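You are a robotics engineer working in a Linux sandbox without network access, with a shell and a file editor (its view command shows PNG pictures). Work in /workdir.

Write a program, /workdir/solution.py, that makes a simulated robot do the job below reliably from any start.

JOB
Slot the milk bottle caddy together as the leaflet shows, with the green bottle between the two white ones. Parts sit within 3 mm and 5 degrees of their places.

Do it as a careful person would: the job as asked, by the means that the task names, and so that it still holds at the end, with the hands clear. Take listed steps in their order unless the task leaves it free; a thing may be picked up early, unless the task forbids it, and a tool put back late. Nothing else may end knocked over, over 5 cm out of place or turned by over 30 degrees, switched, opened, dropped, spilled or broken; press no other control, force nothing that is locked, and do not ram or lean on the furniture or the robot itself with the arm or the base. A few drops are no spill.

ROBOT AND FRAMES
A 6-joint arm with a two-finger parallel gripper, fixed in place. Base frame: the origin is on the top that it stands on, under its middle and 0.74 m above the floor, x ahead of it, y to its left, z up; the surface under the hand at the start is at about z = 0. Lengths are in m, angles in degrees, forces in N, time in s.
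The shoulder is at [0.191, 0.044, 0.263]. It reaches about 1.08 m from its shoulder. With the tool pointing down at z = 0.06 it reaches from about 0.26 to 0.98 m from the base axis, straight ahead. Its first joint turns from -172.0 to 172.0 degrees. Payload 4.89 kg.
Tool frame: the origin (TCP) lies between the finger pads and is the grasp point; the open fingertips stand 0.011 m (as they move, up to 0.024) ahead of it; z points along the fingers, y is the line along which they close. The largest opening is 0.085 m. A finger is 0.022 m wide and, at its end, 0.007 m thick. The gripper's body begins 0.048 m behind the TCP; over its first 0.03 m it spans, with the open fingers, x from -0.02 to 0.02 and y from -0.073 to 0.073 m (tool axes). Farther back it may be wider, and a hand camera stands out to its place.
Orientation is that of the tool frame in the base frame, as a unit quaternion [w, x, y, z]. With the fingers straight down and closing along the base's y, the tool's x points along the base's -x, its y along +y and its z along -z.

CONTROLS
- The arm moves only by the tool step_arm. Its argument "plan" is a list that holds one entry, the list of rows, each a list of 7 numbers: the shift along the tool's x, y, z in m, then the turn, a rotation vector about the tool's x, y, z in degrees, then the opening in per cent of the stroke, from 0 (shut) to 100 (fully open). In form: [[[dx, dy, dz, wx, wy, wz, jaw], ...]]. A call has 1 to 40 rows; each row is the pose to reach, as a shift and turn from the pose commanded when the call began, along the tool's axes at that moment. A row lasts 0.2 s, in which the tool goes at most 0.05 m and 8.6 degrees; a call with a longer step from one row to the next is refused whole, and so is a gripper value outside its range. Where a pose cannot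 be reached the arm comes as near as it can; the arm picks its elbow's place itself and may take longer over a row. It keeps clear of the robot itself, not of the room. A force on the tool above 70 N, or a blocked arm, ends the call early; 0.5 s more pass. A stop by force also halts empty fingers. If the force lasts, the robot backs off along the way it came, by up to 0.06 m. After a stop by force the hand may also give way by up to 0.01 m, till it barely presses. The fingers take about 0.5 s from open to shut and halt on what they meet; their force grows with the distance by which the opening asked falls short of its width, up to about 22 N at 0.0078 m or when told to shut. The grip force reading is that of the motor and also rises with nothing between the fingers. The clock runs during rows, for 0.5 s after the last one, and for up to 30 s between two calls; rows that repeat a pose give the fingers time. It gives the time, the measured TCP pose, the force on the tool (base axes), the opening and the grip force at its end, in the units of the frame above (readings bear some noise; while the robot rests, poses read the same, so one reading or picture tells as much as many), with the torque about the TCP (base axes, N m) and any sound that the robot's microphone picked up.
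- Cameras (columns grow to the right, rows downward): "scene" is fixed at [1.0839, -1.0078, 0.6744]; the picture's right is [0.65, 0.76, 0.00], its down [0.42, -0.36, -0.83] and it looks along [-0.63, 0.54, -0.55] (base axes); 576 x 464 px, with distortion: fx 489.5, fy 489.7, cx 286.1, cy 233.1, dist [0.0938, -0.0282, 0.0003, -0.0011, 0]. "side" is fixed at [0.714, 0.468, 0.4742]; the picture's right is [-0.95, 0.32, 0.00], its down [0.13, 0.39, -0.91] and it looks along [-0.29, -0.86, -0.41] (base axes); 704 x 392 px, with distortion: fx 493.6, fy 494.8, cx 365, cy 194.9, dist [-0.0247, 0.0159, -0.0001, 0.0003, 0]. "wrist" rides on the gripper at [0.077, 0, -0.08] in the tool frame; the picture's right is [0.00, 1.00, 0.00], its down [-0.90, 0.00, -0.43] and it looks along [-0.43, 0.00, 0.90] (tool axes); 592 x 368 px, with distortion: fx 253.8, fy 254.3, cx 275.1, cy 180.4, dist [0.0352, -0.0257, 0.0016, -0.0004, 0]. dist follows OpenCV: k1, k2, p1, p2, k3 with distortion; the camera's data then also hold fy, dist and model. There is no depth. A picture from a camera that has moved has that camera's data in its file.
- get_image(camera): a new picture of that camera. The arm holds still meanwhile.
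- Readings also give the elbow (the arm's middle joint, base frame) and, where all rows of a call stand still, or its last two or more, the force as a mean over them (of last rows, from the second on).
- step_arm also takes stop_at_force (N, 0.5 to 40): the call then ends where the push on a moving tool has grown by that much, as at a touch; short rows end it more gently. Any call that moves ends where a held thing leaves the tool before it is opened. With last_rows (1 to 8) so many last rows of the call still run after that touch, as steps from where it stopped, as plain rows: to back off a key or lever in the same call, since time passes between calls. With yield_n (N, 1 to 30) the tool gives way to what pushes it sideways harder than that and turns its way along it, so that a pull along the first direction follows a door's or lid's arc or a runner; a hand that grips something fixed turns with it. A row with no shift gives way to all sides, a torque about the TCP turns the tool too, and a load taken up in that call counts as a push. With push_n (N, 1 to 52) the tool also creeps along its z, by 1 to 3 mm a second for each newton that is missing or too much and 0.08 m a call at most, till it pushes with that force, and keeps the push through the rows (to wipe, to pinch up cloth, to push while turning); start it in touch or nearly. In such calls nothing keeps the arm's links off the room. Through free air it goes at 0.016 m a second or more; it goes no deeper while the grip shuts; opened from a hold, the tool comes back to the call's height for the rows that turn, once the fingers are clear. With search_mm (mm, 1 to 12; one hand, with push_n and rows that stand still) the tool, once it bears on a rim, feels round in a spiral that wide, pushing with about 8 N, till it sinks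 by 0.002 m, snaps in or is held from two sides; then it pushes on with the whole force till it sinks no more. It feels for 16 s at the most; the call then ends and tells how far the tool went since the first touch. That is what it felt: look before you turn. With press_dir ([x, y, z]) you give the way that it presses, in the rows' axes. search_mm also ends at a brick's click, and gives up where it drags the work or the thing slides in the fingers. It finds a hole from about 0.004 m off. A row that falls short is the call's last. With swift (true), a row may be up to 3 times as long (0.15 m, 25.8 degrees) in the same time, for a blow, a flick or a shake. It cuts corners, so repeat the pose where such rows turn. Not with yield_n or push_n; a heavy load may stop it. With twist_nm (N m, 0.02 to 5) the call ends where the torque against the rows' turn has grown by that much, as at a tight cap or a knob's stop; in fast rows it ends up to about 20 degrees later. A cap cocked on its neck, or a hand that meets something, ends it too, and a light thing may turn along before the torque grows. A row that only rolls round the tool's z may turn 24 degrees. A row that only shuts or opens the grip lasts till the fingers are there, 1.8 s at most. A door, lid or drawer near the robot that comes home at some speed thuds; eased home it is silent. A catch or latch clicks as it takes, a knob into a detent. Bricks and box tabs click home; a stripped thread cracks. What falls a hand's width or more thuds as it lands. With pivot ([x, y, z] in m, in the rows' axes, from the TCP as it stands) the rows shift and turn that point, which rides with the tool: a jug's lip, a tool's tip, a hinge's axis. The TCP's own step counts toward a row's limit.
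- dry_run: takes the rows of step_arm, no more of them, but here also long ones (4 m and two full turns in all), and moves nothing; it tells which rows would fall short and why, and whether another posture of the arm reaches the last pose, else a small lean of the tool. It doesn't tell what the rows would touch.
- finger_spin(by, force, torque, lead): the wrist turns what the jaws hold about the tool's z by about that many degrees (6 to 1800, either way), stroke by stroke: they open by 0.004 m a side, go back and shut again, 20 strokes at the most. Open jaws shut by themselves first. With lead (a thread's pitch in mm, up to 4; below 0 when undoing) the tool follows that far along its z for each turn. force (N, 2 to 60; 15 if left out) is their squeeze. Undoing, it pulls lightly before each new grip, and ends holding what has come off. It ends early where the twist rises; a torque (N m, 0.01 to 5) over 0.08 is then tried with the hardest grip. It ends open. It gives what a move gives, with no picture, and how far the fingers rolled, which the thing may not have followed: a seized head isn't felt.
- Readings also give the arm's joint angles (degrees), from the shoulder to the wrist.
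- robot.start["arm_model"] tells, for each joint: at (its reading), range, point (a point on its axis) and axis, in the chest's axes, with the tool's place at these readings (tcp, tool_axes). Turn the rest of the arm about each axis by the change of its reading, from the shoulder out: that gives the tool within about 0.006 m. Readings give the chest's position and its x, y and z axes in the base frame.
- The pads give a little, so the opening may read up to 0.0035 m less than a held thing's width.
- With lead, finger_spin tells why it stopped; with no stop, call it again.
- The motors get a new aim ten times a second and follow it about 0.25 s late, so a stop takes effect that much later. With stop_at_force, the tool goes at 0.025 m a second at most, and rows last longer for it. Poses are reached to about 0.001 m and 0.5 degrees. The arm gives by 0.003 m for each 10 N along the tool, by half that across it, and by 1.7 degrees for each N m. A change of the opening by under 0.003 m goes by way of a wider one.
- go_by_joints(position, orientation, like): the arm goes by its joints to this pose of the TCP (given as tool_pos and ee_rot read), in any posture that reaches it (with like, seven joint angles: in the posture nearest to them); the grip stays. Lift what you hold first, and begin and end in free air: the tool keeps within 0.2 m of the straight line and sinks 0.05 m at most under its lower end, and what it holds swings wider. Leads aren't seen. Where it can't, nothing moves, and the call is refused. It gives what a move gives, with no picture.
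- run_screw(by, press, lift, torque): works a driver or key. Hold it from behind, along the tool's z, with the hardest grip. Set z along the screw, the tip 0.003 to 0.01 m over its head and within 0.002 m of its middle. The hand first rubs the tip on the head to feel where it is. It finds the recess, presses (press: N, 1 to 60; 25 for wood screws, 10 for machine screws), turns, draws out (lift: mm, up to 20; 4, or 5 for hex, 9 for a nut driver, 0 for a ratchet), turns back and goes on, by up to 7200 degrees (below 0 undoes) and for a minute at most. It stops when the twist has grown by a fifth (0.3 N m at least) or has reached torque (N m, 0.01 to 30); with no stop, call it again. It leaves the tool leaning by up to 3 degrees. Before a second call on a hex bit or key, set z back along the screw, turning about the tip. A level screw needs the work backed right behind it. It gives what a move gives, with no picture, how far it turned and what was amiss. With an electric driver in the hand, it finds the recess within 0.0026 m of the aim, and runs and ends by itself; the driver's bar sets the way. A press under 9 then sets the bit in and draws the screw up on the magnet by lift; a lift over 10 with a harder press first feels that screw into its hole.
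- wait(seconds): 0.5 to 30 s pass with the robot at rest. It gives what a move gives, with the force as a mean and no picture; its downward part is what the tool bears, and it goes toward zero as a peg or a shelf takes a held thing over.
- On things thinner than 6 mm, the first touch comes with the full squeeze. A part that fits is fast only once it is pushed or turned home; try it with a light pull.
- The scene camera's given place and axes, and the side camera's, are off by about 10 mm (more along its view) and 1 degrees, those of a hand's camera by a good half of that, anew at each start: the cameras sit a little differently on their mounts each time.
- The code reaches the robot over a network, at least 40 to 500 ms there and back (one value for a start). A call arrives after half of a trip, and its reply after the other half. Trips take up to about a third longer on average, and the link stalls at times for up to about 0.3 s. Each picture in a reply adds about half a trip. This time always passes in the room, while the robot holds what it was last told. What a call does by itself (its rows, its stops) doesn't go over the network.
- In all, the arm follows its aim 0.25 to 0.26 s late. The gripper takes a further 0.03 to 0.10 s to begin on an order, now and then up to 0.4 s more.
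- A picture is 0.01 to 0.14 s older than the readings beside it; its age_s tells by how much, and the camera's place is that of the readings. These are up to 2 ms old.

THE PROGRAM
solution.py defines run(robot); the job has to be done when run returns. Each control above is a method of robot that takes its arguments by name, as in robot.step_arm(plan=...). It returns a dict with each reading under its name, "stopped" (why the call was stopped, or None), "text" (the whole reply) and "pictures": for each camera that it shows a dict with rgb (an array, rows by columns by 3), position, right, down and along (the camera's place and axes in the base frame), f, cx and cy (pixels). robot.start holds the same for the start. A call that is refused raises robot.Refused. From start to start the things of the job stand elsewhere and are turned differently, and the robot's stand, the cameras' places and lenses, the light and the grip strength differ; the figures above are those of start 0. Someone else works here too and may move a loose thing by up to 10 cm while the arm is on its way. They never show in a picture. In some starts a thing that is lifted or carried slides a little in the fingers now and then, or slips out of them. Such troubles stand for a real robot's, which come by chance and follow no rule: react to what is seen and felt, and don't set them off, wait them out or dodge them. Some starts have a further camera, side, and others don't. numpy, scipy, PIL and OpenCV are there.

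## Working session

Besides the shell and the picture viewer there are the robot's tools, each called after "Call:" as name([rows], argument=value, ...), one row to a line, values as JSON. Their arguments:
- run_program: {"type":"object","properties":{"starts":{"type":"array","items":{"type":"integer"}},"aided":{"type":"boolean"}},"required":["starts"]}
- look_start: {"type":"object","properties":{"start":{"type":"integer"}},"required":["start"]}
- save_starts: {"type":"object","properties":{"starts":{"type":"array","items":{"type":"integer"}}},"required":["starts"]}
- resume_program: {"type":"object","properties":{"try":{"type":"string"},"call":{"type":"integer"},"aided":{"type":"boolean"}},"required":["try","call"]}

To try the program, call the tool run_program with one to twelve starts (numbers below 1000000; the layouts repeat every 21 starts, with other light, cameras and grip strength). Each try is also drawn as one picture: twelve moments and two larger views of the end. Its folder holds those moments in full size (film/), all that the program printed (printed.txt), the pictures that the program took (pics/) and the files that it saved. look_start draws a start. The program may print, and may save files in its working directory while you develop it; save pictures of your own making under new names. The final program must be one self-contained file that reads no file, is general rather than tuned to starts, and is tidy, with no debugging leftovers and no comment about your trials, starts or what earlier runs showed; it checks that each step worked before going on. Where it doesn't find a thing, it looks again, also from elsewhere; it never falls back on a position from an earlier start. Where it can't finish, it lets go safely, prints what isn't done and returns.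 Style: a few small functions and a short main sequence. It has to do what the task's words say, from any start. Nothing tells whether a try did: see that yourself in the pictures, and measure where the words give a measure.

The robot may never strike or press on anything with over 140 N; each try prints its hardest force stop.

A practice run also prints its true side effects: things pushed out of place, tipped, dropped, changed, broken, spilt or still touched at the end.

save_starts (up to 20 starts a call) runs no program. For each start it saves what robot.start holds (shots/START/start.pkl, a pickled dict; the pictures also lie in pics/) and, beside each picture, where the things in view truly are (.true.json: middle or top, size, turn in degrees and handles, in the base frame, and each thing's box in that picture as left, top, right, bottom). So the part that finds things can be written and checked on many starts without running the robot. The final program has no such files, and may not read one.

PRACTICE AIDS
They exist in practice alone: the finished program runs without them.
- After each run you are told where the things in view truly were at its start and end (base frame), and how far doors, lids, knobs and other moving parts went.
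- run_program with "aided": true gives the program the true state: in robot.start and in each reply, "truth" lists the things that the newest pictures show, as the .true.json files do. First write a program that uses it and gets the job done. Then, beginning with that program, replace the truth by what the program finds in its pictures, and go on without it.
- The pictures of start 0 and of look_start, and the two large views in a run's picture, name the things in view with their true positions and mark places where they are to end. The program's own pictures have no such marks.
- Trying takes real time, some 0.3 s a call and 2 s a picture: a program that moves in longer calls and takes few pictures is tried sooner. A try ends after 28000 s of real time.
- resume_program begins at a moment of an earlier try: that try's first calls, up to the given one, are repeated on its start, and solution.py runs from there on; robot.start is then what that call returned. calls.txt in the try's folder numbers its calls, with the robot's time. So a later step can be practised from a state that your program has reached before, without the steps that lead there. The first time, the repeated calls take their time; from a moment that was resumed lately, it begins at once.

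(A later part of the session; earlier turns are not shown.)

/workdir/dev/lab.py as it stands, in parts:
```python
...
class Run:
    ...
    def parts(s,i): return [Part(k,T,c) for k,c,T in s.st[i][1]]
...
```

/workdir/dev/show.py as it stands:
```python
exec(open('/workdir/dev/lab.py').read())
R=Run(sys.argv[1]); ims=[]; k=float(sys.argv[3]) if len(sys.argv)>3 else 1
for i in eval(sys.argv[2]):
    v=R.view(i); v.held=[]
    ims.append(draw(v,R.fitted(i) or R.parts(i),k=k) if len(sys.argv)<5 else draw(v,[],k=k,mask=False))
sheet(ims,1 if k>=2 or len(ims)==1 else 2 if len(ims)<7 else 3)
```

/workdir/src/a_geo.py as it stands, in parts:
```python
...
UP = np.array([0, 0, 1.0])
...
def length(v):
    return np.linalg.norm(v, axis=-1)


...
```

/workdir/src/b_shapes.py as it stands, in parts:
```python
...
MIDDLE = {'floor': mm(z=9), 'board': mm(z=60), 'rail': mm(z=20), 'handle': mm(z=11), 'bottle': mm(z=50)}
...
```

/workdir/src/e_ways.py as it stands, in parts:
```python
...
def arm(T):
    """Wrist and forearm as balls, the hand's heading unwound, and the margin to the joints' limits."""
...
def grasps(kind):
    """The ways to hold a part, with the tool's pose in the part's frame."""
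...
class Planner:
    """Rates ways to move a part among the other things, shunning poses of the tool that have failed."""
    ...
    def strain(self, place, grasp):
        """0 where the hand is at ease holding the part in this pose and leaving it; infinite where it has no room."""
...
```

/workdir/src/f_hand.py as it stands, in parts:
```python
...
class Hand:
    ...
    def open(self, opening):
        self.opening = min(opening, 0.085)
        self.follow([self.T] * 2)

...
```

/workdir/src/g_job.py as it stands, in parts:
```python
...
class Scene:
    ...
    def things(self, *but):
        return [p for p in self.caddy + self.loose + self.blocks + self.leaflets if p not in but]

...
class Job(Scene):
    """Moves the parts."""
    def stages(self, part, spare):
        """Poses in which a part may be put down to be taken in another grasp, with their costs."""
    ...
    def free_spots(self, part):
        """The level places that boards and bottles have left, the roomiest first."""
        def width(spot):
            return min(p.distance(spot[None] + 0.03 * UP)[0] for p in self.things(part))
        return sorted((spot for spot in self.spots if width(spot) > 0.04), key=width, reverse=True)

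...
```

Call:
run_program(starts=[42,43,47,50,55,59], aided=true)

```text
start 42: the program ran to its end; ended at 1348 s after 578 calls; force stops 0; side effects: none; picture: runs/024_start42/film.png
truly, at the start (base frame, m): caddy floor middle [0.384, -0.414, 0.009], turned -154.0 degrees; caddy end board middle [0.348, -0.824, 0.01], turned 97.0 degrees; caddy side rail middle [0.394, -0.074, 0.024], turned -178.0 degrees; caddy end board middle [0.333, -0.697, 0.01], turned 97.0 degrees; caddy side rail middle [0.397, -0.015, 0.024], turned -178.0 degrees; caddy handle middle [0.386, -0.137, 0.015], turned -180.0 degrees; white milk bottle middle [0.485, -0.657, 0.054], turned -173.0 degrees; green milk bottle middle [0.507, -0.839, 0.054], turned 164.0 degrees; white milk bottle middle [0.495, -0.742, 0.054], turned -173.0 degrees; caddy leaflet middle [0.176, -0.439, 0.143], turned 98.0 degrees; caddy board tray middle [0.403, -0.757, 0.007], turned 98.0 degrees
truly, at the end (base frame, m): caddy floor middle [0.384, -0.415, 0.009], turned -154.0 degrees; caddy end board middle [0.472, -0.372, 0.079], turned 116.0 degrees; caddy side rail middle [0.399, -0.445, 0.05], turned -154.0 degrees; caddy end board middle [0.295, -0.459, 0.079], turned 117.0 degrees; caddy side rail middle [0.368, -0.386, 0.05], turned -154.0 degrees; caddy handle middle [0.428, -0.32, 0.011], turned -156.0 degrees; white milk bottle middle [0.33, -0.441, 0.056], turned -165.0 degrees; green milk bottle middle [0.384, -0.415, 0.056], turned 160.0 degrees; white milk bottle middle [0.438, -0.388, 0.056], turned -177.0 degrees; caddy leaflet middle [0.139, -0.434, 0.133], turned 103.0 degrees; caddy board tray middle [0.403, -0.757, 0.007], turned 98.0 degrees
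Trying again: the board slipped out of the fingers.
Trying again: the rail slipped out of the fingers.
Trying again: the fingers did not get round the rail.
Trying again: the rail had to be drawn into the open.
Trying again: the rail had to be drawn into the open.
Trying again: the rail had to be drawn into the open.
Trying again: the rail had to be drawn into the open.
Trying again: the rail had to be drawn into the open.
Trying again: the bottle slipped out of the fingers.
Trying again: the handle slipped out of the fingers.
STUCK the hand has no room to move the oak handle
The caddy is together.
calls 579 t 1347 cpu 340

start 43: the program ran to its end; ended at 1506 s after 658 calls; force stops 0; side effects: none; picture: runs/024_start43/film.png
truly, at the start (base frame, m): caddy floor middle [0.365, -0.35, 0.009], turned 143.0 degrees; caddy end board middle [0.331, -0.831, 0.01], turned 85.0 degrees; caddy side rail middle [0.405, -0.073, 0.024], turned -172.0 degrees; caddy end board middle [0.342, -0.704, 0.01], turned 85.0 degrees; caddy side rail middle [0.397, -0.013, 0.024], turned -172.0 degrees; caddy handle middle [0.414, -0.14, 0.015], turned -172.0 degrees; white milk bottle middle [0.488, -0.687, 0.054], turned -114.0 degrees; green milk bottle middle [0.46, -0.859, 0.054], turned 22.0 degrees; white milk bottle middle [0.492, -0.782, 0.054], turned 175.0 degrees; caddy rail tray middle [0.403, -0.053, 0.009], turned 98.0 degrees; caddy leaflet middle [0.053, -0.505, 0.133], turned 94.0 degrees
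truly, at the end (base frame, m): caddy floor middle [0.364, -0.35, 0.009], turned 143.0 degrees; caddy end board middle [0.285, -0.291, 0.079], turned 54.0 degrees; caddy side rail middle [0.384, -0.324, 0.05], turned 143.0 degrees; caddy end board middle [0.444, -0.41, 0.079], turned -127.0 degrees; caddy side rail middle [0.345, -0.377, 0.05], turned 143.0 degrees; caddy handle middle [0.364, -0.35, 0.138], turned 143.0 degrees; white milk bottle middle [0.171, -0.521, 0.024], turned 16.0 degrees; green milk bottle middle [0.365, -0.35, 0.056], turned 16.0 degrees; white milk bottle middle [0.317, -0.315, 0.056], turned 123.0 degrees; caddy rail tray middle [0.403, -0.053, 0.009], turned 98.0 degrees
Trying again: the fingers did not get round the board.
Trying again: the board slipped out of the fingers.
Trying again: the rail slipped out of the fingers.
Trying again: the bottle slipped out of the fingers.
Trying again: the bottle is not where it was.
Trying again: the bottle had to be drawn into the open.
Trying again: the bottle is not where it was.
STUCK a white bottle was not found
Trying again: the handle slipped out of the fingers.
The caddy is together.
calls 659 t 1506 cpu 372

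start 47: the program ran to its end; ended at 898 s after 455 calls; force stops 0; side effects: none; picture: runs/024_start47/film.png
truly, at the start (base frame, m): caddy floor middle [0.4, -0.447, 0.009], turned -15.0 degrees; caddy end board middle [0.359, -0.877, 0.01], turned 95.0 degrees; caddy side rail middle [0.408, -0.135, 0.024], turned 179.0 degrees; caddy end board middle [0.347, -0.749, 0.01], turned 95.0 degrees; caddy side rail middle [0.409, -0.075, 0.024], turned 179.0 degrees; caddy handle middle [0.36, -0.293, 0.011], turned 5.0 degrees; white milk bottle middle [0.449, -0.599, 0.05], turned -161.0 degrees; green milk bottle middle [0.517, -0.883, 0.054], turned -175.0 degrees; white milk bottle middle [0.522, -0.743, 0.054], turned -23.0 degrees; caddy leaflet middle [0.044, -0.493, 0.133], turned 103.0 degrees
truly, at the end (base frame, m): caddy floor middle [0.4, -0.446, 0.009], turned -15.0 degrees; caddy end board middle [0.304, -0.42, 0.079], turned 75.0 degrees; caddy side rail middle [0.391, -0.478, 0.05], turned 165.0 degrees; caddy end board middle [0.495, -0.471, 0.079], turned -105.0 degrees; caddy side rail middle [0.408, -0.413, 0.05], turned 165.0 degrees; caddy handle middle [0.4, -0.446, 0.138], turned -15.0 degrees; white milk bottle middle [0.459, -0.462, 0.056], turned 179.0 degrees; green milk bottle middle [0.4, -0.445, 0.056], turned 171.0 degrees; white milk bottle middle [0.341, -0.43, 0.056], turned -21.0 degrees; caddy rail tray middle [0.408, -0.115, 0.009], turned 89.0 degrees
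Trying again: the board is not where it was.
Trying again: the board slipped out of the fingers.
Trying again: the rail slipped out of the fingers.
Trying again: the bottle slipped out of the fingers.
Trying again: the handle slipped out of the fingers.
The caddy is together.
calls 456 t 898 cpu 213

start 50: the program ran to its end; ended at 1061 s after 535 calls; force stops 0; side effects: none; picture: runs/024_start50/film.png
truly, at the start (base frame, m): caddy floor middle [0.267, -0.416, 0.009], turned -88.0 degrees; caddy end board middle [0.282, -0.832, 0.01], turned 90.0 degrees; caddy side rail middle [0.378, -0.091, 0.024], turned 178.0 degrees; caddy end board middle [0.282, -0.704, 0.01], turned 90.0 degrees; caddy side rail middle [0.38, -0.031, 0.024], turned 178.0 degrees; caddy handle middle [0.402, 0.033, 0.015], turned 179.0 degrees; white milk bottle middle [0.383, -0.57, 0.05], turned -127.0 degrees; green milk bottle middle [0.452, -0.774, 0.054], turned 124.0 degrees; white milk bottle middle [0.455, -0.662, 0.054], turned 16.0 degrees; caddy rail tray middle [0.379, -0.071, 0.009], turned 88.0 degrees
truly, at the end (base frame, m): caddy floor middle [0.266, -0.412, 0.009], turned -88.0 degrees; caddy end board middle [0.269, -0.511, 0.079], turned -178.0 degrees; caddy side rail middle [0.232, -0.413, 0.05], turned 92.0 degrees; caddy end board middle [0.263, -0.313, 0.079], turned -178.0 degrees; caddy side rail middle [0.3, -0.41, 0.05], turned 92.0 degrees; caddy handle middle [0.266, -0.412, 0.138], turned 92.0 degrees; white milk bottle middle [0.268, -0.472, 0.056], turned -44.0 degrees; green milk bottle middle [0.266, -0.411, 0.056], turned 126.0 degrees; white milk bottle middle [0.265, -0.351, 0.056], turned -58.0 degrees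; caddy leaflet middle [0.029, -0.5, 0.133], turned 102.0 degrees; caddy board tray middle [0.343, -0.768, 0.007], turned 90.0 degrees
Trying again: the board slipped out of the fingers.
Trying again: the rail slipped out of the fingers.
Trying again: the bottle slipped out of the fingers.
Trying again: the handle slipped out of the fingers.
The caddy is together.
calls 536 t 1061 cpu 215

start 55: the program ran to its end; ended at 1114 s after 500 calls; force stops 0; side effects: none; picture: runs/024_start55/film.png
truly, at the start (base frame, m): caddy floor middle [0.323, -0.466, 0.009], turned -125.0 degrees; caddy end board middle [0.368, -0.818, 0.01], turned 92.0 degrees; caddy side rail middle [0.391, -0.173, 0.024], turned 177.0 degrees; caddy end board middle [0.364, -0.69, 0.01], turned 92.0 degrees; caddy side rail middle [0.394, -0.113, 0.024], turned 177.0 degrees; caddy handle middle [0.36, -0.222, 0.015], turned 7.0 degrees; white milk bottle middle [0.52, -0.665, 0.054], turned -178.0 degrees; green milk bottle middle [0.524, -0.835, 0.054], turned -178.0 degrees; white milk bottle middle [0.506, -0.749, 0.054], turned 142.0 degrees; caddy leaflet middle [0.086, -0.554, 0.133], turned 84.0 degrees; caddy board tray middle [0.427, -0.752, 0.007], turned 92.0 degrees; caddy rail tray middle [0.392, -0.153, 0.009], turned 87.0 degrees
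truly, at the end (base frame, m): caddy floor middle [0.323, -0.468, 0.009], turned -125.0 degrees; caddy end board middle [0.38, -0.386, 0.079], turned -35.0 degrees; caddy side rail middle [0.296, -0.448, 0.05], turned 55.0 degrees; caddy end board middle [0.266, -0.549, 0.079], turned -35.0 degrees; caddy side rail middle [0.351, -0.487, 0.05], turned -125.0 degrees; caddy handle middle [0.323, -0.468, 0.138], turned -125.0 degrees; white milk bottle middle [0.289, -0.517, 0.056], turned -172.0 degrees; green milk bottle middle [0.323, -0.467, 0.056], turned -139.0 degrees; white milk bottle middle [0.357, -0.419, 0.056], turned 91.0 degrees; caddy board tray middle [0.427, -0.752, 0.007], turned 92.0 degrees; caddy leaflet middle [0.086, -0.554, 0.133], turned 84.0 degrees
Trying again: the board slipped out of the fingers.
Trying again: the rail slipped out of the fingers.
Trying again: the bottle slipped out of the fingers.
Trying again: the handle slipped out of the fingers.
The caddy is together.
calls 501 t 1113 cpu 193

start 59: the program ran to its end; ended at 1670 s after 656 calls; force stops 0; side effects: none; picture: runs/024_start59/film.png
truly, at the start (base frame, m): caddy floor middle [0.414, -0.435, 0.009], turned -128.0 degrees; caddy end board middle [0.359, -0.813, 0.01], turned 91.0 degrees; caddy side rail middle [0.402, -0.084, 0.024], turned 171.0 degrees; caddy end board middle [0.356, -0.685, 0.01], turned 91.0 degrees; caddy side rail middle [0.411, -0.024, 0.024], turned 171.0 degrees; caddy handle middle [0.391, -0.151, 0.015], turned 171.0 degrees; white milk bottle middle [0.535, -0.649, 0.054], turned 145.0 degrees; green milk bottle middle [0.516, -0.831, 0.054], turned -179.0 degrees; white milk bottle middle [0.514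, -0.746, 0.054], turned -179.0 degrees; caddy leaflet middle [0.066, -0.456, 0.133], turned 90.0 degrees; caddy board tray middle [0.419, -0.748, 0.007], turned 91.0 degrees
truly, at the end (base frame, m): caddy floor middle [0.415, -0.435, 0.009], turned -128.0 degrees; caddy end board middle [0.476, -0.357, 0.079], turned -38.0 degrees; caddy side rail middle [0.442, -0.299, 0.014], turned -171.0 degrees; caddy end board middle [0.354, -0.513, 0.079], turned 142.0 degrees; caddy side rail middle [0.389, -0.415, 0.05], turned -128.0 degrees; caddy handle middle [0.415, -0.435, 0.138], turned 52.0 degrees; white milk bottle middle [0.361, -0.805, 0.028], turned 34.0 degrees; green milk bottle middle [0.415, -0.434, 0.056], turned -166.0 degrees; white milk bottle middle [0.452, -0.389, 0.056], turned -157.0 degrees; caddy board tray middle [0.419, -0.748, 0.007], turned 91.0 degrees; caddy leaflet middle [0.066, -0.456, 0.133], turned 90.0 degrees
Trying again: the board slipped out of the fingers.
Trying again: stopped in row 4: the held thing left the tool; the commanded pose is now the measured one.
Trying again: the rail slipped out of the fingers.
STUCK the hand cannot get at the white rail
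Trying again: the bottle slipped out of the fingers.
Trying again: the bottle had to be drawn into the open.
Trying again: the bottle had to be drawn into the open.
Trying again: the bottle had to be drawn into the open.
Trying again: the bottle had to be drawn into the open.
Trying again: the bottle had to be drawn into the open.
Trying again: the bottle had to be drawn into the open.
Trying again: the bottle had to be drawn into the open.
STUCK the white bottle did not go into its seat
Trying again: the handle slipped out of the fingers.
Trying again: the fingers did not get round the handle.
Trying again: the fingers did not get round the handle.
The caddy is together.
calls 657 t 1670 cpu 426
```

```bash
cd /workdir; export OMP_NUM_THREADS=1; f(){ awk "/DROPPED $2/{f=1} /STUCK/{if(f)print; f=0} f" runs/024_start$1/trace.txt | grep -v "refit_caddy\|find_caddy\|let_go\|settle" | cut -c1-130 | head -$3; echo; }; f 59 bottle 22; f 59 rail 8; f 43 bottle 30; f 42 handle 8; f 42 rail 44
```

```text
[292 627] DROPPED bottle
[300 643] search white bottle
[306 662] search -> bottle err [ 0.5 -0.7  0.3] yaw 0.0 tilt 97.4/101
[306 662] plan -> bottle cost inf g[0] stage False
[306 662] drag white bottle [ 488.5 -661.7   30.3]
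[310 684] refit -> 0.35 d[0.3 0.5 0.6] r0.7 bottle err [ 0.8 -0.2  0.9] yaw 0.0 tilt 97.9/101
[313 693] feel left [ 0.2 -0.6 14.3] r [ 0.  -0.  -0.1] gap 0.0
[315 698] drag -> [ 488.8 -616.2   30.9]
[323 714] search white bottle
[329 734] search -> bottle err [-0.1 -0.3  0.3] yaw 0.0 tilt 97.5/101
[329 734] plan -> bottle cost inf g[0] stage False
[329 734] drag white bottle [ 489.9 -657.3   30.3]
[333 752] refit -> 0.35 d[0.1 0.1 0.2] r0.5 bottle err [ 0.  -0.2  0.5] yaw 0.0 tilt 98.0/101
[336 761] feel left [ 1.2 -0.7 13.4] r [ 0.  -0.  -0.1] gap 0.0001
[338 766] drag -> [ 467.5 -618.3   30.5]
[346 782] search white bottle
[352 802] search -> bottle err [ 0.5 -1.5  1.1] yaw 0.0 tilt 92.1/90
[352 802] plan -> bottle cost inf g[0] stage False
[352 802] drag white bottle [ 311.5 -802.5   30.1]
[356 820] refit -> 0.36 d[-0.  -0.3 -1.1] r1.7 bottle err [ 0.5 -1.8 -0. ] yaw 0.0 tilt 91.5/90
[359 828] feel left [ 0.7  0.3 14.6] r [ 0.   0.  -0.1] gap 0.0
[361 834] drag -> [ 334.  -841.7   29. ]

[203 421] DROPPED rail
[211 437] search white rail
[234 494] search -> rail err [-297.9 -116.     0.6] yaw 73.0 tilt 88.3/40
[234 494] plan -> rail cost inf g[0] stage False
[234 494] drag white rail [ 145.1 -423.    18.6]
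[238 516] refit -> 0.39 d[-1.4  1.2  0.7] r3.7 rail err [-299.2 -114.8    1.3] yaw 76.7 tilt 87.2/40
[238 516] drag raised Stuck('the hand cannot get at the white rail')
[238 516] STUCK the hand cannot get at the white rail

[341 741] DROPPED bottle
[350 764] search white bottle
[390 845] search -> bottle err [-0.6  0.5 -0.6] yaw 0.0 tilt 89.2/90
[390 845] plan -> bottle cost inf g[0] stage False
[390 845] drag white bottle [ 171.4 -520.5   24.4]
[394 868] refit -> 0.29 d[-0.3  1.  -1.3] r0.3 bottle err [-0.6  0.5 -0.6] yaw 0.0 tilt 89.2/90
[394 868] drag raised Trouble('the bottle is not where it was')
[402 883] search white bottle
[442 974] search -> bottle err [0.1 0.3 0.4] yaw 0.0 tilt 89.5/90
[442 974] plan -> bottle cost inf g[0] stage False
[442 974] drag white bottle [ 172.1 -520.7   25.4]
[446 1000] refit -> 0.30 d[-0.4  0.6 -0.7] r0.3 bottle err [-0.3  0.9 -0.3] yaw 0.0 tilt 89.5/90
[449 1011] feel left [-0.9 -0.2 14.7] r [ 0.1  0.1 -0.1] gap 0.0002
[451 1016] drag -> [ 216.7 -520.1   24.7]
[459 1031] search white bottle
[482 1087] search -> bottle err [ 0.2 -0.1  0.9] yaw 0.0 tilt 89.9/91
[482 1087] plan -> bottle cost inf g[0] stage False
[482 1087] drag white bottle [ 171.2 -521.1   24.9]
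[486 1112] refit -> 0.28 d[-0.2  0.7 -0.3] r0.3 bottle err [ 0.2 -0.1  0.9] yaw 0.0 tilt 89.9/91
[486 1112] drag raised Trouble('the bottle is not where it was')
[494 1128] search white bottle
[534 1214] search raised Stuck('a white bottle was not found')
[534 1214] STUCK a white bottle was not found

[556 1280] DROPPED handle
[564 1295] search oak handle
[570 1318] search -> handle err [ 0.8 -1.5 -1.1] yaw 0.4 tilt 0.2/0
[570 1318] plan -> handle cost inf g[0] stage False
[570 1318] STUCK the hand has no room to move the oak handle

[175 378] DROPPED rail
[183 393] search white rail
[189 416] search -> rail err [ 0.5 -0.9  0.2] yaw 0.3 tilt 89.5/90
[189 416] plan -> rail cost 22.44 g[82] stage True
[189 416] pick ==== white rail
[194 434] refit -> 0.54 d[0.  0.3 0.1] r0.1 rail err [ 0.5 -0.6  0.2] yaw 0.2 tilt 89.4/90
[196 439] feel left [-0.6 -0.4  5.8] r [-0.  -0.  -0.1] gap 0.0566
[197 441] pick raised Trouble('the fingers did not get round the rail')
[206 462] search white rail
[212 484] search -> rail err [ 0.2 -0.7  0.4] yaw 0.1 tilt 88.4/90
[212 484] plan -> rail cost inf g[0] stage False
[212 484] drag white rail [ 352.2 -350.7    4.4]
[218 500] refit -> 0.62 d[ 0.1  0.3 -0.4] r0.1 rail err [ 0.3 -0.5  0.1] yaw 0.2 tilt 88.5/90
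[221 510] feel left [ 0.1  0.1 16.4] r [ 0.2 -0.3 -0.1] gap 0.0
[223 514] drag -> [ 352.3 -305.5    4.1]
[231 530] search white rail
[237 550] search -> rail err [ 0.1 -1.3  0.3] yaw 0.1 tilt 89.4/90
[237 550] plan -> rail cost inf g[0] stage False
[237 550] drag white rail [ 352.1 -349.3    4.3]
[242 568] refit -> 0.63 d[ 0.1  0.  -0.4] r0.1 rail err [ 0.2 -1.3 -0.2] yaw 0.1 tilt 89.4/90
[245 577] feel left [ 0.1 -0.7 14.9] r [ 0.   0.1 -0.1] gap 0.0001
[247 582] drag -> [ 352.2 -304.3    3.8]
[255 597] search white rail
[261 616] search -> rail err [ 0.6 -0.6  0.5] yaw 0.1 tilt 90.4/90
[261 616] plan -> rail cost inf g[0] stage False
[261 616] drag white rail [ 352.6 -345.6    4.5]
[266 632] refit -> 0.61 d[ 0.1  0.2 -0.7] r0.2 rail err [ 0.7 -0.5 -0.2] yaw 0.1 tilt 90.3/90
[269 641] feel left [-2.   0.7 14.7] r [ 0.1 -0.   0.1] gap 0.0
[271 645] drag -> [ 375.2 -306.5    3.8]
[279 661] search white rail
[285 682] search -> rail err [-0.  -1.2  0.3] yaw 0.0 tilt 90.1/90
[285 682] plan -> rail cost inf g[0] stage False
[285 682] drag white rail [ 354.  -344.2    4.3]
[290 698] refit -> 0.61 d[-0.1  0.2 -0.4] r0.1 rail err [-0.1 -1.1 -0. ] yaw 0.1 tilt 90.0/90
[293 707] feel left [-0.  -0.4 13.9] r [ 0.   0.1 -0.1] gap 0.0
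[295 712] drag -> [ 353.9 -299.1    4. ]
[303 727] search white rail
[309 746] search -> rail err [ 0.1 -1.3  0.6] yaw -0.3 tilt 90.2/90
[309 746] plan -> rail cost inf g[0] stage False
[309 746] drag white rail [ 354.1 -336.3    4.6]
[314 759] refit -> 0.61 d[-0.   0.2 -0.7] r0.2 rail err [ 0.1 -1.  -0.1] yaw -0.3 tilt 90.1/90
[317 768] feel left [-1.1 -0.9 13.2] r [ 0.   0.1 -0.1] gap 0.0002
[319 773] drag -> [ 354.1 -291.     3.9]
[327 787] search white rail
```

```bash
cd /workdir; export OMP_NUM_THREADS=1; cat > dev/why.py <<'E'
exec(open('/workdir/dev/lab.py').read())
def why(run,i,kind,colour):
    A=Run(run); ps=A.parts(min(k for k in A.st if k>i))
    f=max((f for f in A.fits if f[0]==i and f[1][0][:2]==(kind,colour)),key=lambda f:f[-1]); m=(f[7]@f[1][0][2]@MIDDLE[kind])[:3,3]
    part=min((p for p in ps if p.kind==kind),key=lambda p:length(p.middle-m))
    first=A.parts(min(k for k in A.st if len(A.st[k][1])>8))
    J=Job.__new__(Job); J.caddy=[ps[0]]; J.loose=ps[1:]; J.blocks=J.leaflets=[]; J.failed=[]
    J.spots=[p.middle*(1,1,0)+0.003*UP for p in first if p.kind in('board','bottle')]
    P=Planner(part,J.things(part),[]); G=grasps(kind); st=J.stages(part,[])
    a=np.array([P.strain(part.T,g) for g in G]); b=np.array([min([P.strain(T,g) for _,T in st]+[np.inf]) for g in G])
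    print(run,i,part.middle,'axis',part.T[:3,2],'spots',J.free_spots(part))
    for k in np.argsort(a)[:8]:
        T=part.T@G[k].T; print('  g',k,'w',G[k].width,'pick',round(a[k],2),'stage',round(b[k],2),'toolz',T[:3,2],'margin',round(arm(T)[2],2))
    return J,part,P,G,A
if __name__=='__main__' and len(sys.argv)>2: why(sys.argv[1],int(sys.argv[2]),*sys.argv[3:5])
E
python3 dev/why.py 024_start59 306 bottle white; python3 dev/why.py 024_start59 352 bottle white;  python3 dev/why.py 024_start43 390 bottle white; python3 dev/show.py 024_start59 "[213,215,304,350]" 1 raw
```

```text
024_start59 306 [ 0.49 -0.66  0.03] axis [ 0.3  -0.95 -0.13] spots [array([ 0.37, -0.69,  0.  ]), array([ 0.37, -0.81,  0.  ]), array([ 0.53, -0.65,  0.  ])]
  g 57 w 0.05 pick 0.62 stage inf toolz [-0.51 -0.04 -0.86] margin 0.89
  g 45 w 0.05 pick 1.8 stage inf toolz [-0.7  -0.12 -0.71] margin 1.62
  g 117 w 0.05 pick 2.61 stage inf toolz [ 0.65  0.3  -0.7 ] margin 0.34
  g 69 w 0.05 pick 11.63 stage inf toolz [-0.28  0.04 -0.96] margin 0.33
  g 280 w 0.035 pick inf stage 1.18 toolz [-0.94  0.2   0.28] margin -13.93
  g 281 w 0.035 pick inf stage inf toolz [-0.91 -0.32  0.25] margin -9.87
  g 282 w 0.035 pick inf stage 0.0 toolz [ 0.44  0.9  -0.09] margin -8.85
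  g 283 w 0.05 pick inf stage 0.0 toolz [-0.86  0.44  0.27] margin -12.77
024_start59 352 [ 0.31 -0.8   0.03] axis [ 0.58 -0.81 -0.04] spots [array([ 0.37, -0.69,  0.  ]), array([ 0.37, -0.81,  0.  ]), array([ 0.53, -0.65,  0.  ])]
  g 81 w 0.05 pick 0.02 stage inf toolz [-0.04  0.02 -1.  ] margin 1.99
  g 93 w 0.05 pick 0.24 stage inf toolz [ 0.18  0.17 -0.97] margin 2.44
  g 69 w 0.05 pick 0.28 stage inf toolz [-0.24 -0.13 -0.96] margin 1.67
  g 105 w 0.05 pick 0.48 stage inf toolz [ 0.38  0.31 -0.87] margin 1.66
  g 57 w 0.05 pick 0.51 stage inf toolz [-0.44 -0.27 -0.86] margin 1.48
  g 45 w 0.05 pick 2.81 stage inf toolz [-0.6  -0.4  -0.69] margin 1.47
  g 77 w 0.035 pick 3.02 stage inf toolz [-0.04  0.02 -1.  ] margin 1.85
  g 65 w 0.035 pick 3.28 stage inf toolz [-0.24 -0.13 -0.96] margin 1.54
024_start43 390 [ 0.49 -0.78  0.05] axis [0. 0. 1.] spots [array([ 0.35, -0.7 ,  0.  ]), array([ 0.49, -0.69,  0.  ]), array([ 0.34, -0.83,  0.  ]), array([ 0.49, -0.78,  0.  ])]
  g 25 w 0.035 pick 0.0 stage 0.0 toolz [-0.23 -0.13 -0.97] margin 1.55
  g 24 w 0.035 pick 0.0 stage 0.0 toolz [-0. -0. -1.] margin 1.56
  g 26 w 0.035 pick 0.0 stage 0.0 toolz [-0.44 -0.25 -0.86] margin 1.35
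  g 169 w 0.035 pick 0.0 stage 0.0 toolz [ 0.22  0.13 -0.97] margin 1.36
  g 168 w 0.035 pick 0.0 stage 0.0 toolz [-0. -0. -1.] margin 1.56
  g 158 w 0.035 pick 0.0 stage 0.0 toolz [ 0.48  0.13 -0.87] margin 2.96
  g 159 w 0.035 pick 0.0 stage 0.0 toolz [ 0.68  0.18 -0.71] margin 2.4
  g 156 w 0.035 pick 0.0 stage 0.0 toolz [-0. -0. -1.] margin 1.56
```

View /tmp/m1.png

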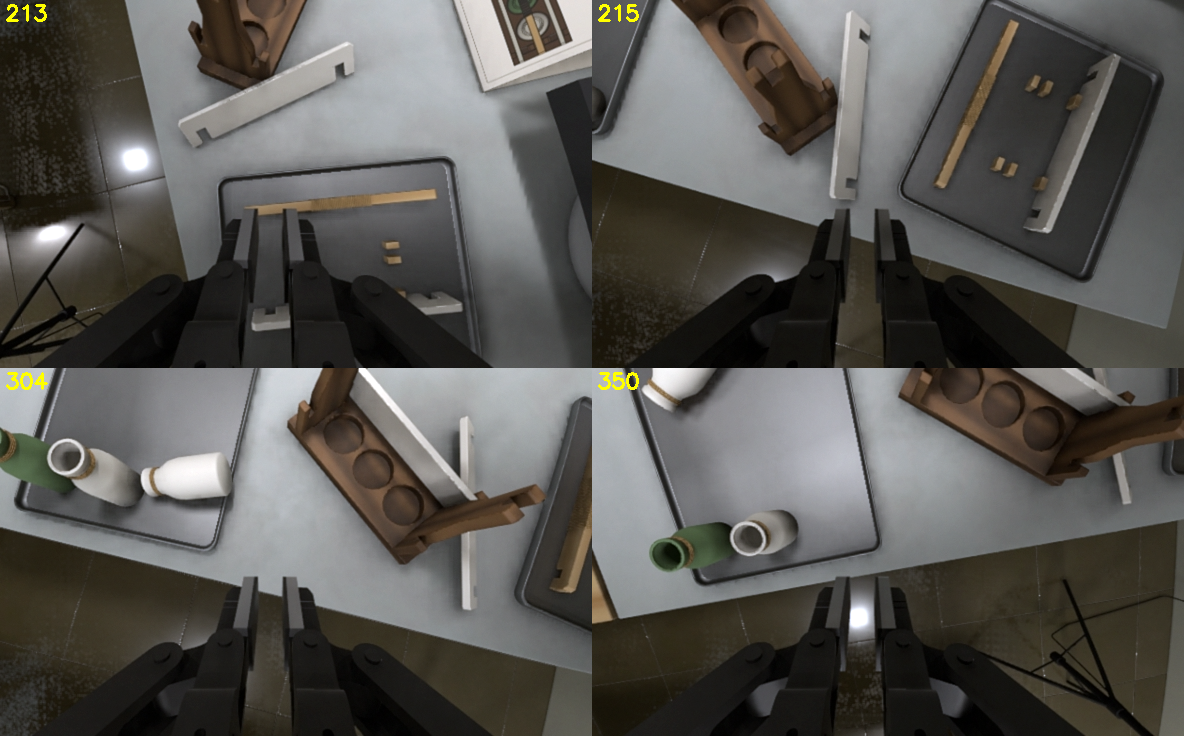

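```bash
cd /workdir; cat > solution.py <<'E'
import numpy as np
from scipy.spatial.transform import Rotation
def run(robot):
    r = robot.start
    def rails():
        g = robot.get_image(camera='wrist'); print([(t['centre'], t['yaw'], t['tilt']) for t in g.get('truth', []) if 'side rail' in t['name'] or 'floor' in t['name']])
    w, x, y, z = r['ee_rot']; R = Rotation.from_quat([x, y, z, w]).as_matrix()
    print(r['tool_pos'], r['ft_force'], R[:, 2].round(2)); rails()
    d = R.T @ np.array([0, 0.045, 0])
    r = robot.step_arm(plan=[[[*(d * s).tolist(), 0, 0, 0, 0] for s in [0, 0, 0] + list(np.linspace(0, 1, 12))]], push_n=8, press_dir=(-R[2]).tolist())
    print(r['tool_pos'], r['ft_force'], r['stopped']); print(r['text'][:300]); rails()
E
sed -n 219,226p runs/024_start42/calls.txt | cut -c1-150
```

```text
219 503.1 s step_arm
220 505.7 s step_arm
221 509.6 s step_arm
222 512.8 s step_arm
223 514.3 s step_arm
224 515.6 s step_arm
225 517.6 s step_arm
226 522.4 s step_arm
```

```bash
cd /workdir && ls && wc -l src/*.py && cat solution.py | tail -60
```

```text
__pycache__
build.sh
dev
pics
runs
shots
solution.py
src
start0
   62 src/a_geo.py
  179 src/b_shapes.py
  170 src/c_vision.py
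  134 src/d_find.py
  230 src/e_ways.py
   68 src/f_hand.py
  513 src/g_job.py
 1356 total
import numpy as np
from scipy.spatial.transform import Rotation
def run(robot):
    r = robot.start
    def rails():
        g = robot.get_image(camera='wrist'); print([(t['centre'], t['yaw'], t['tilt']) for t in g.get('truth', []) if 'side rail' in t['name'] or 'floor' in t['name']])
    w, x, y, z = r['ee_rot']; R = Rotation.from_quat([x, y, z, w]).as_matrix()
    print(r['tool_pos'], r['ft_force'], R[:, 2].round(2)); rails()
    d = R.T @ np.array([0, 0.045, 0])
    r = robot.step_arm(plan=[[[*(d * s).tolist(), 0, 0, 0, 0] for s in [0, 0, 0] + list(np.linspace(0, 1, 12))]], push_n=8, press_dir=(-R[2]).tolist())
    print(r['tool_pos'], r['ft_force'], r['stopped']); print(r['text'][:300]); rails()
```

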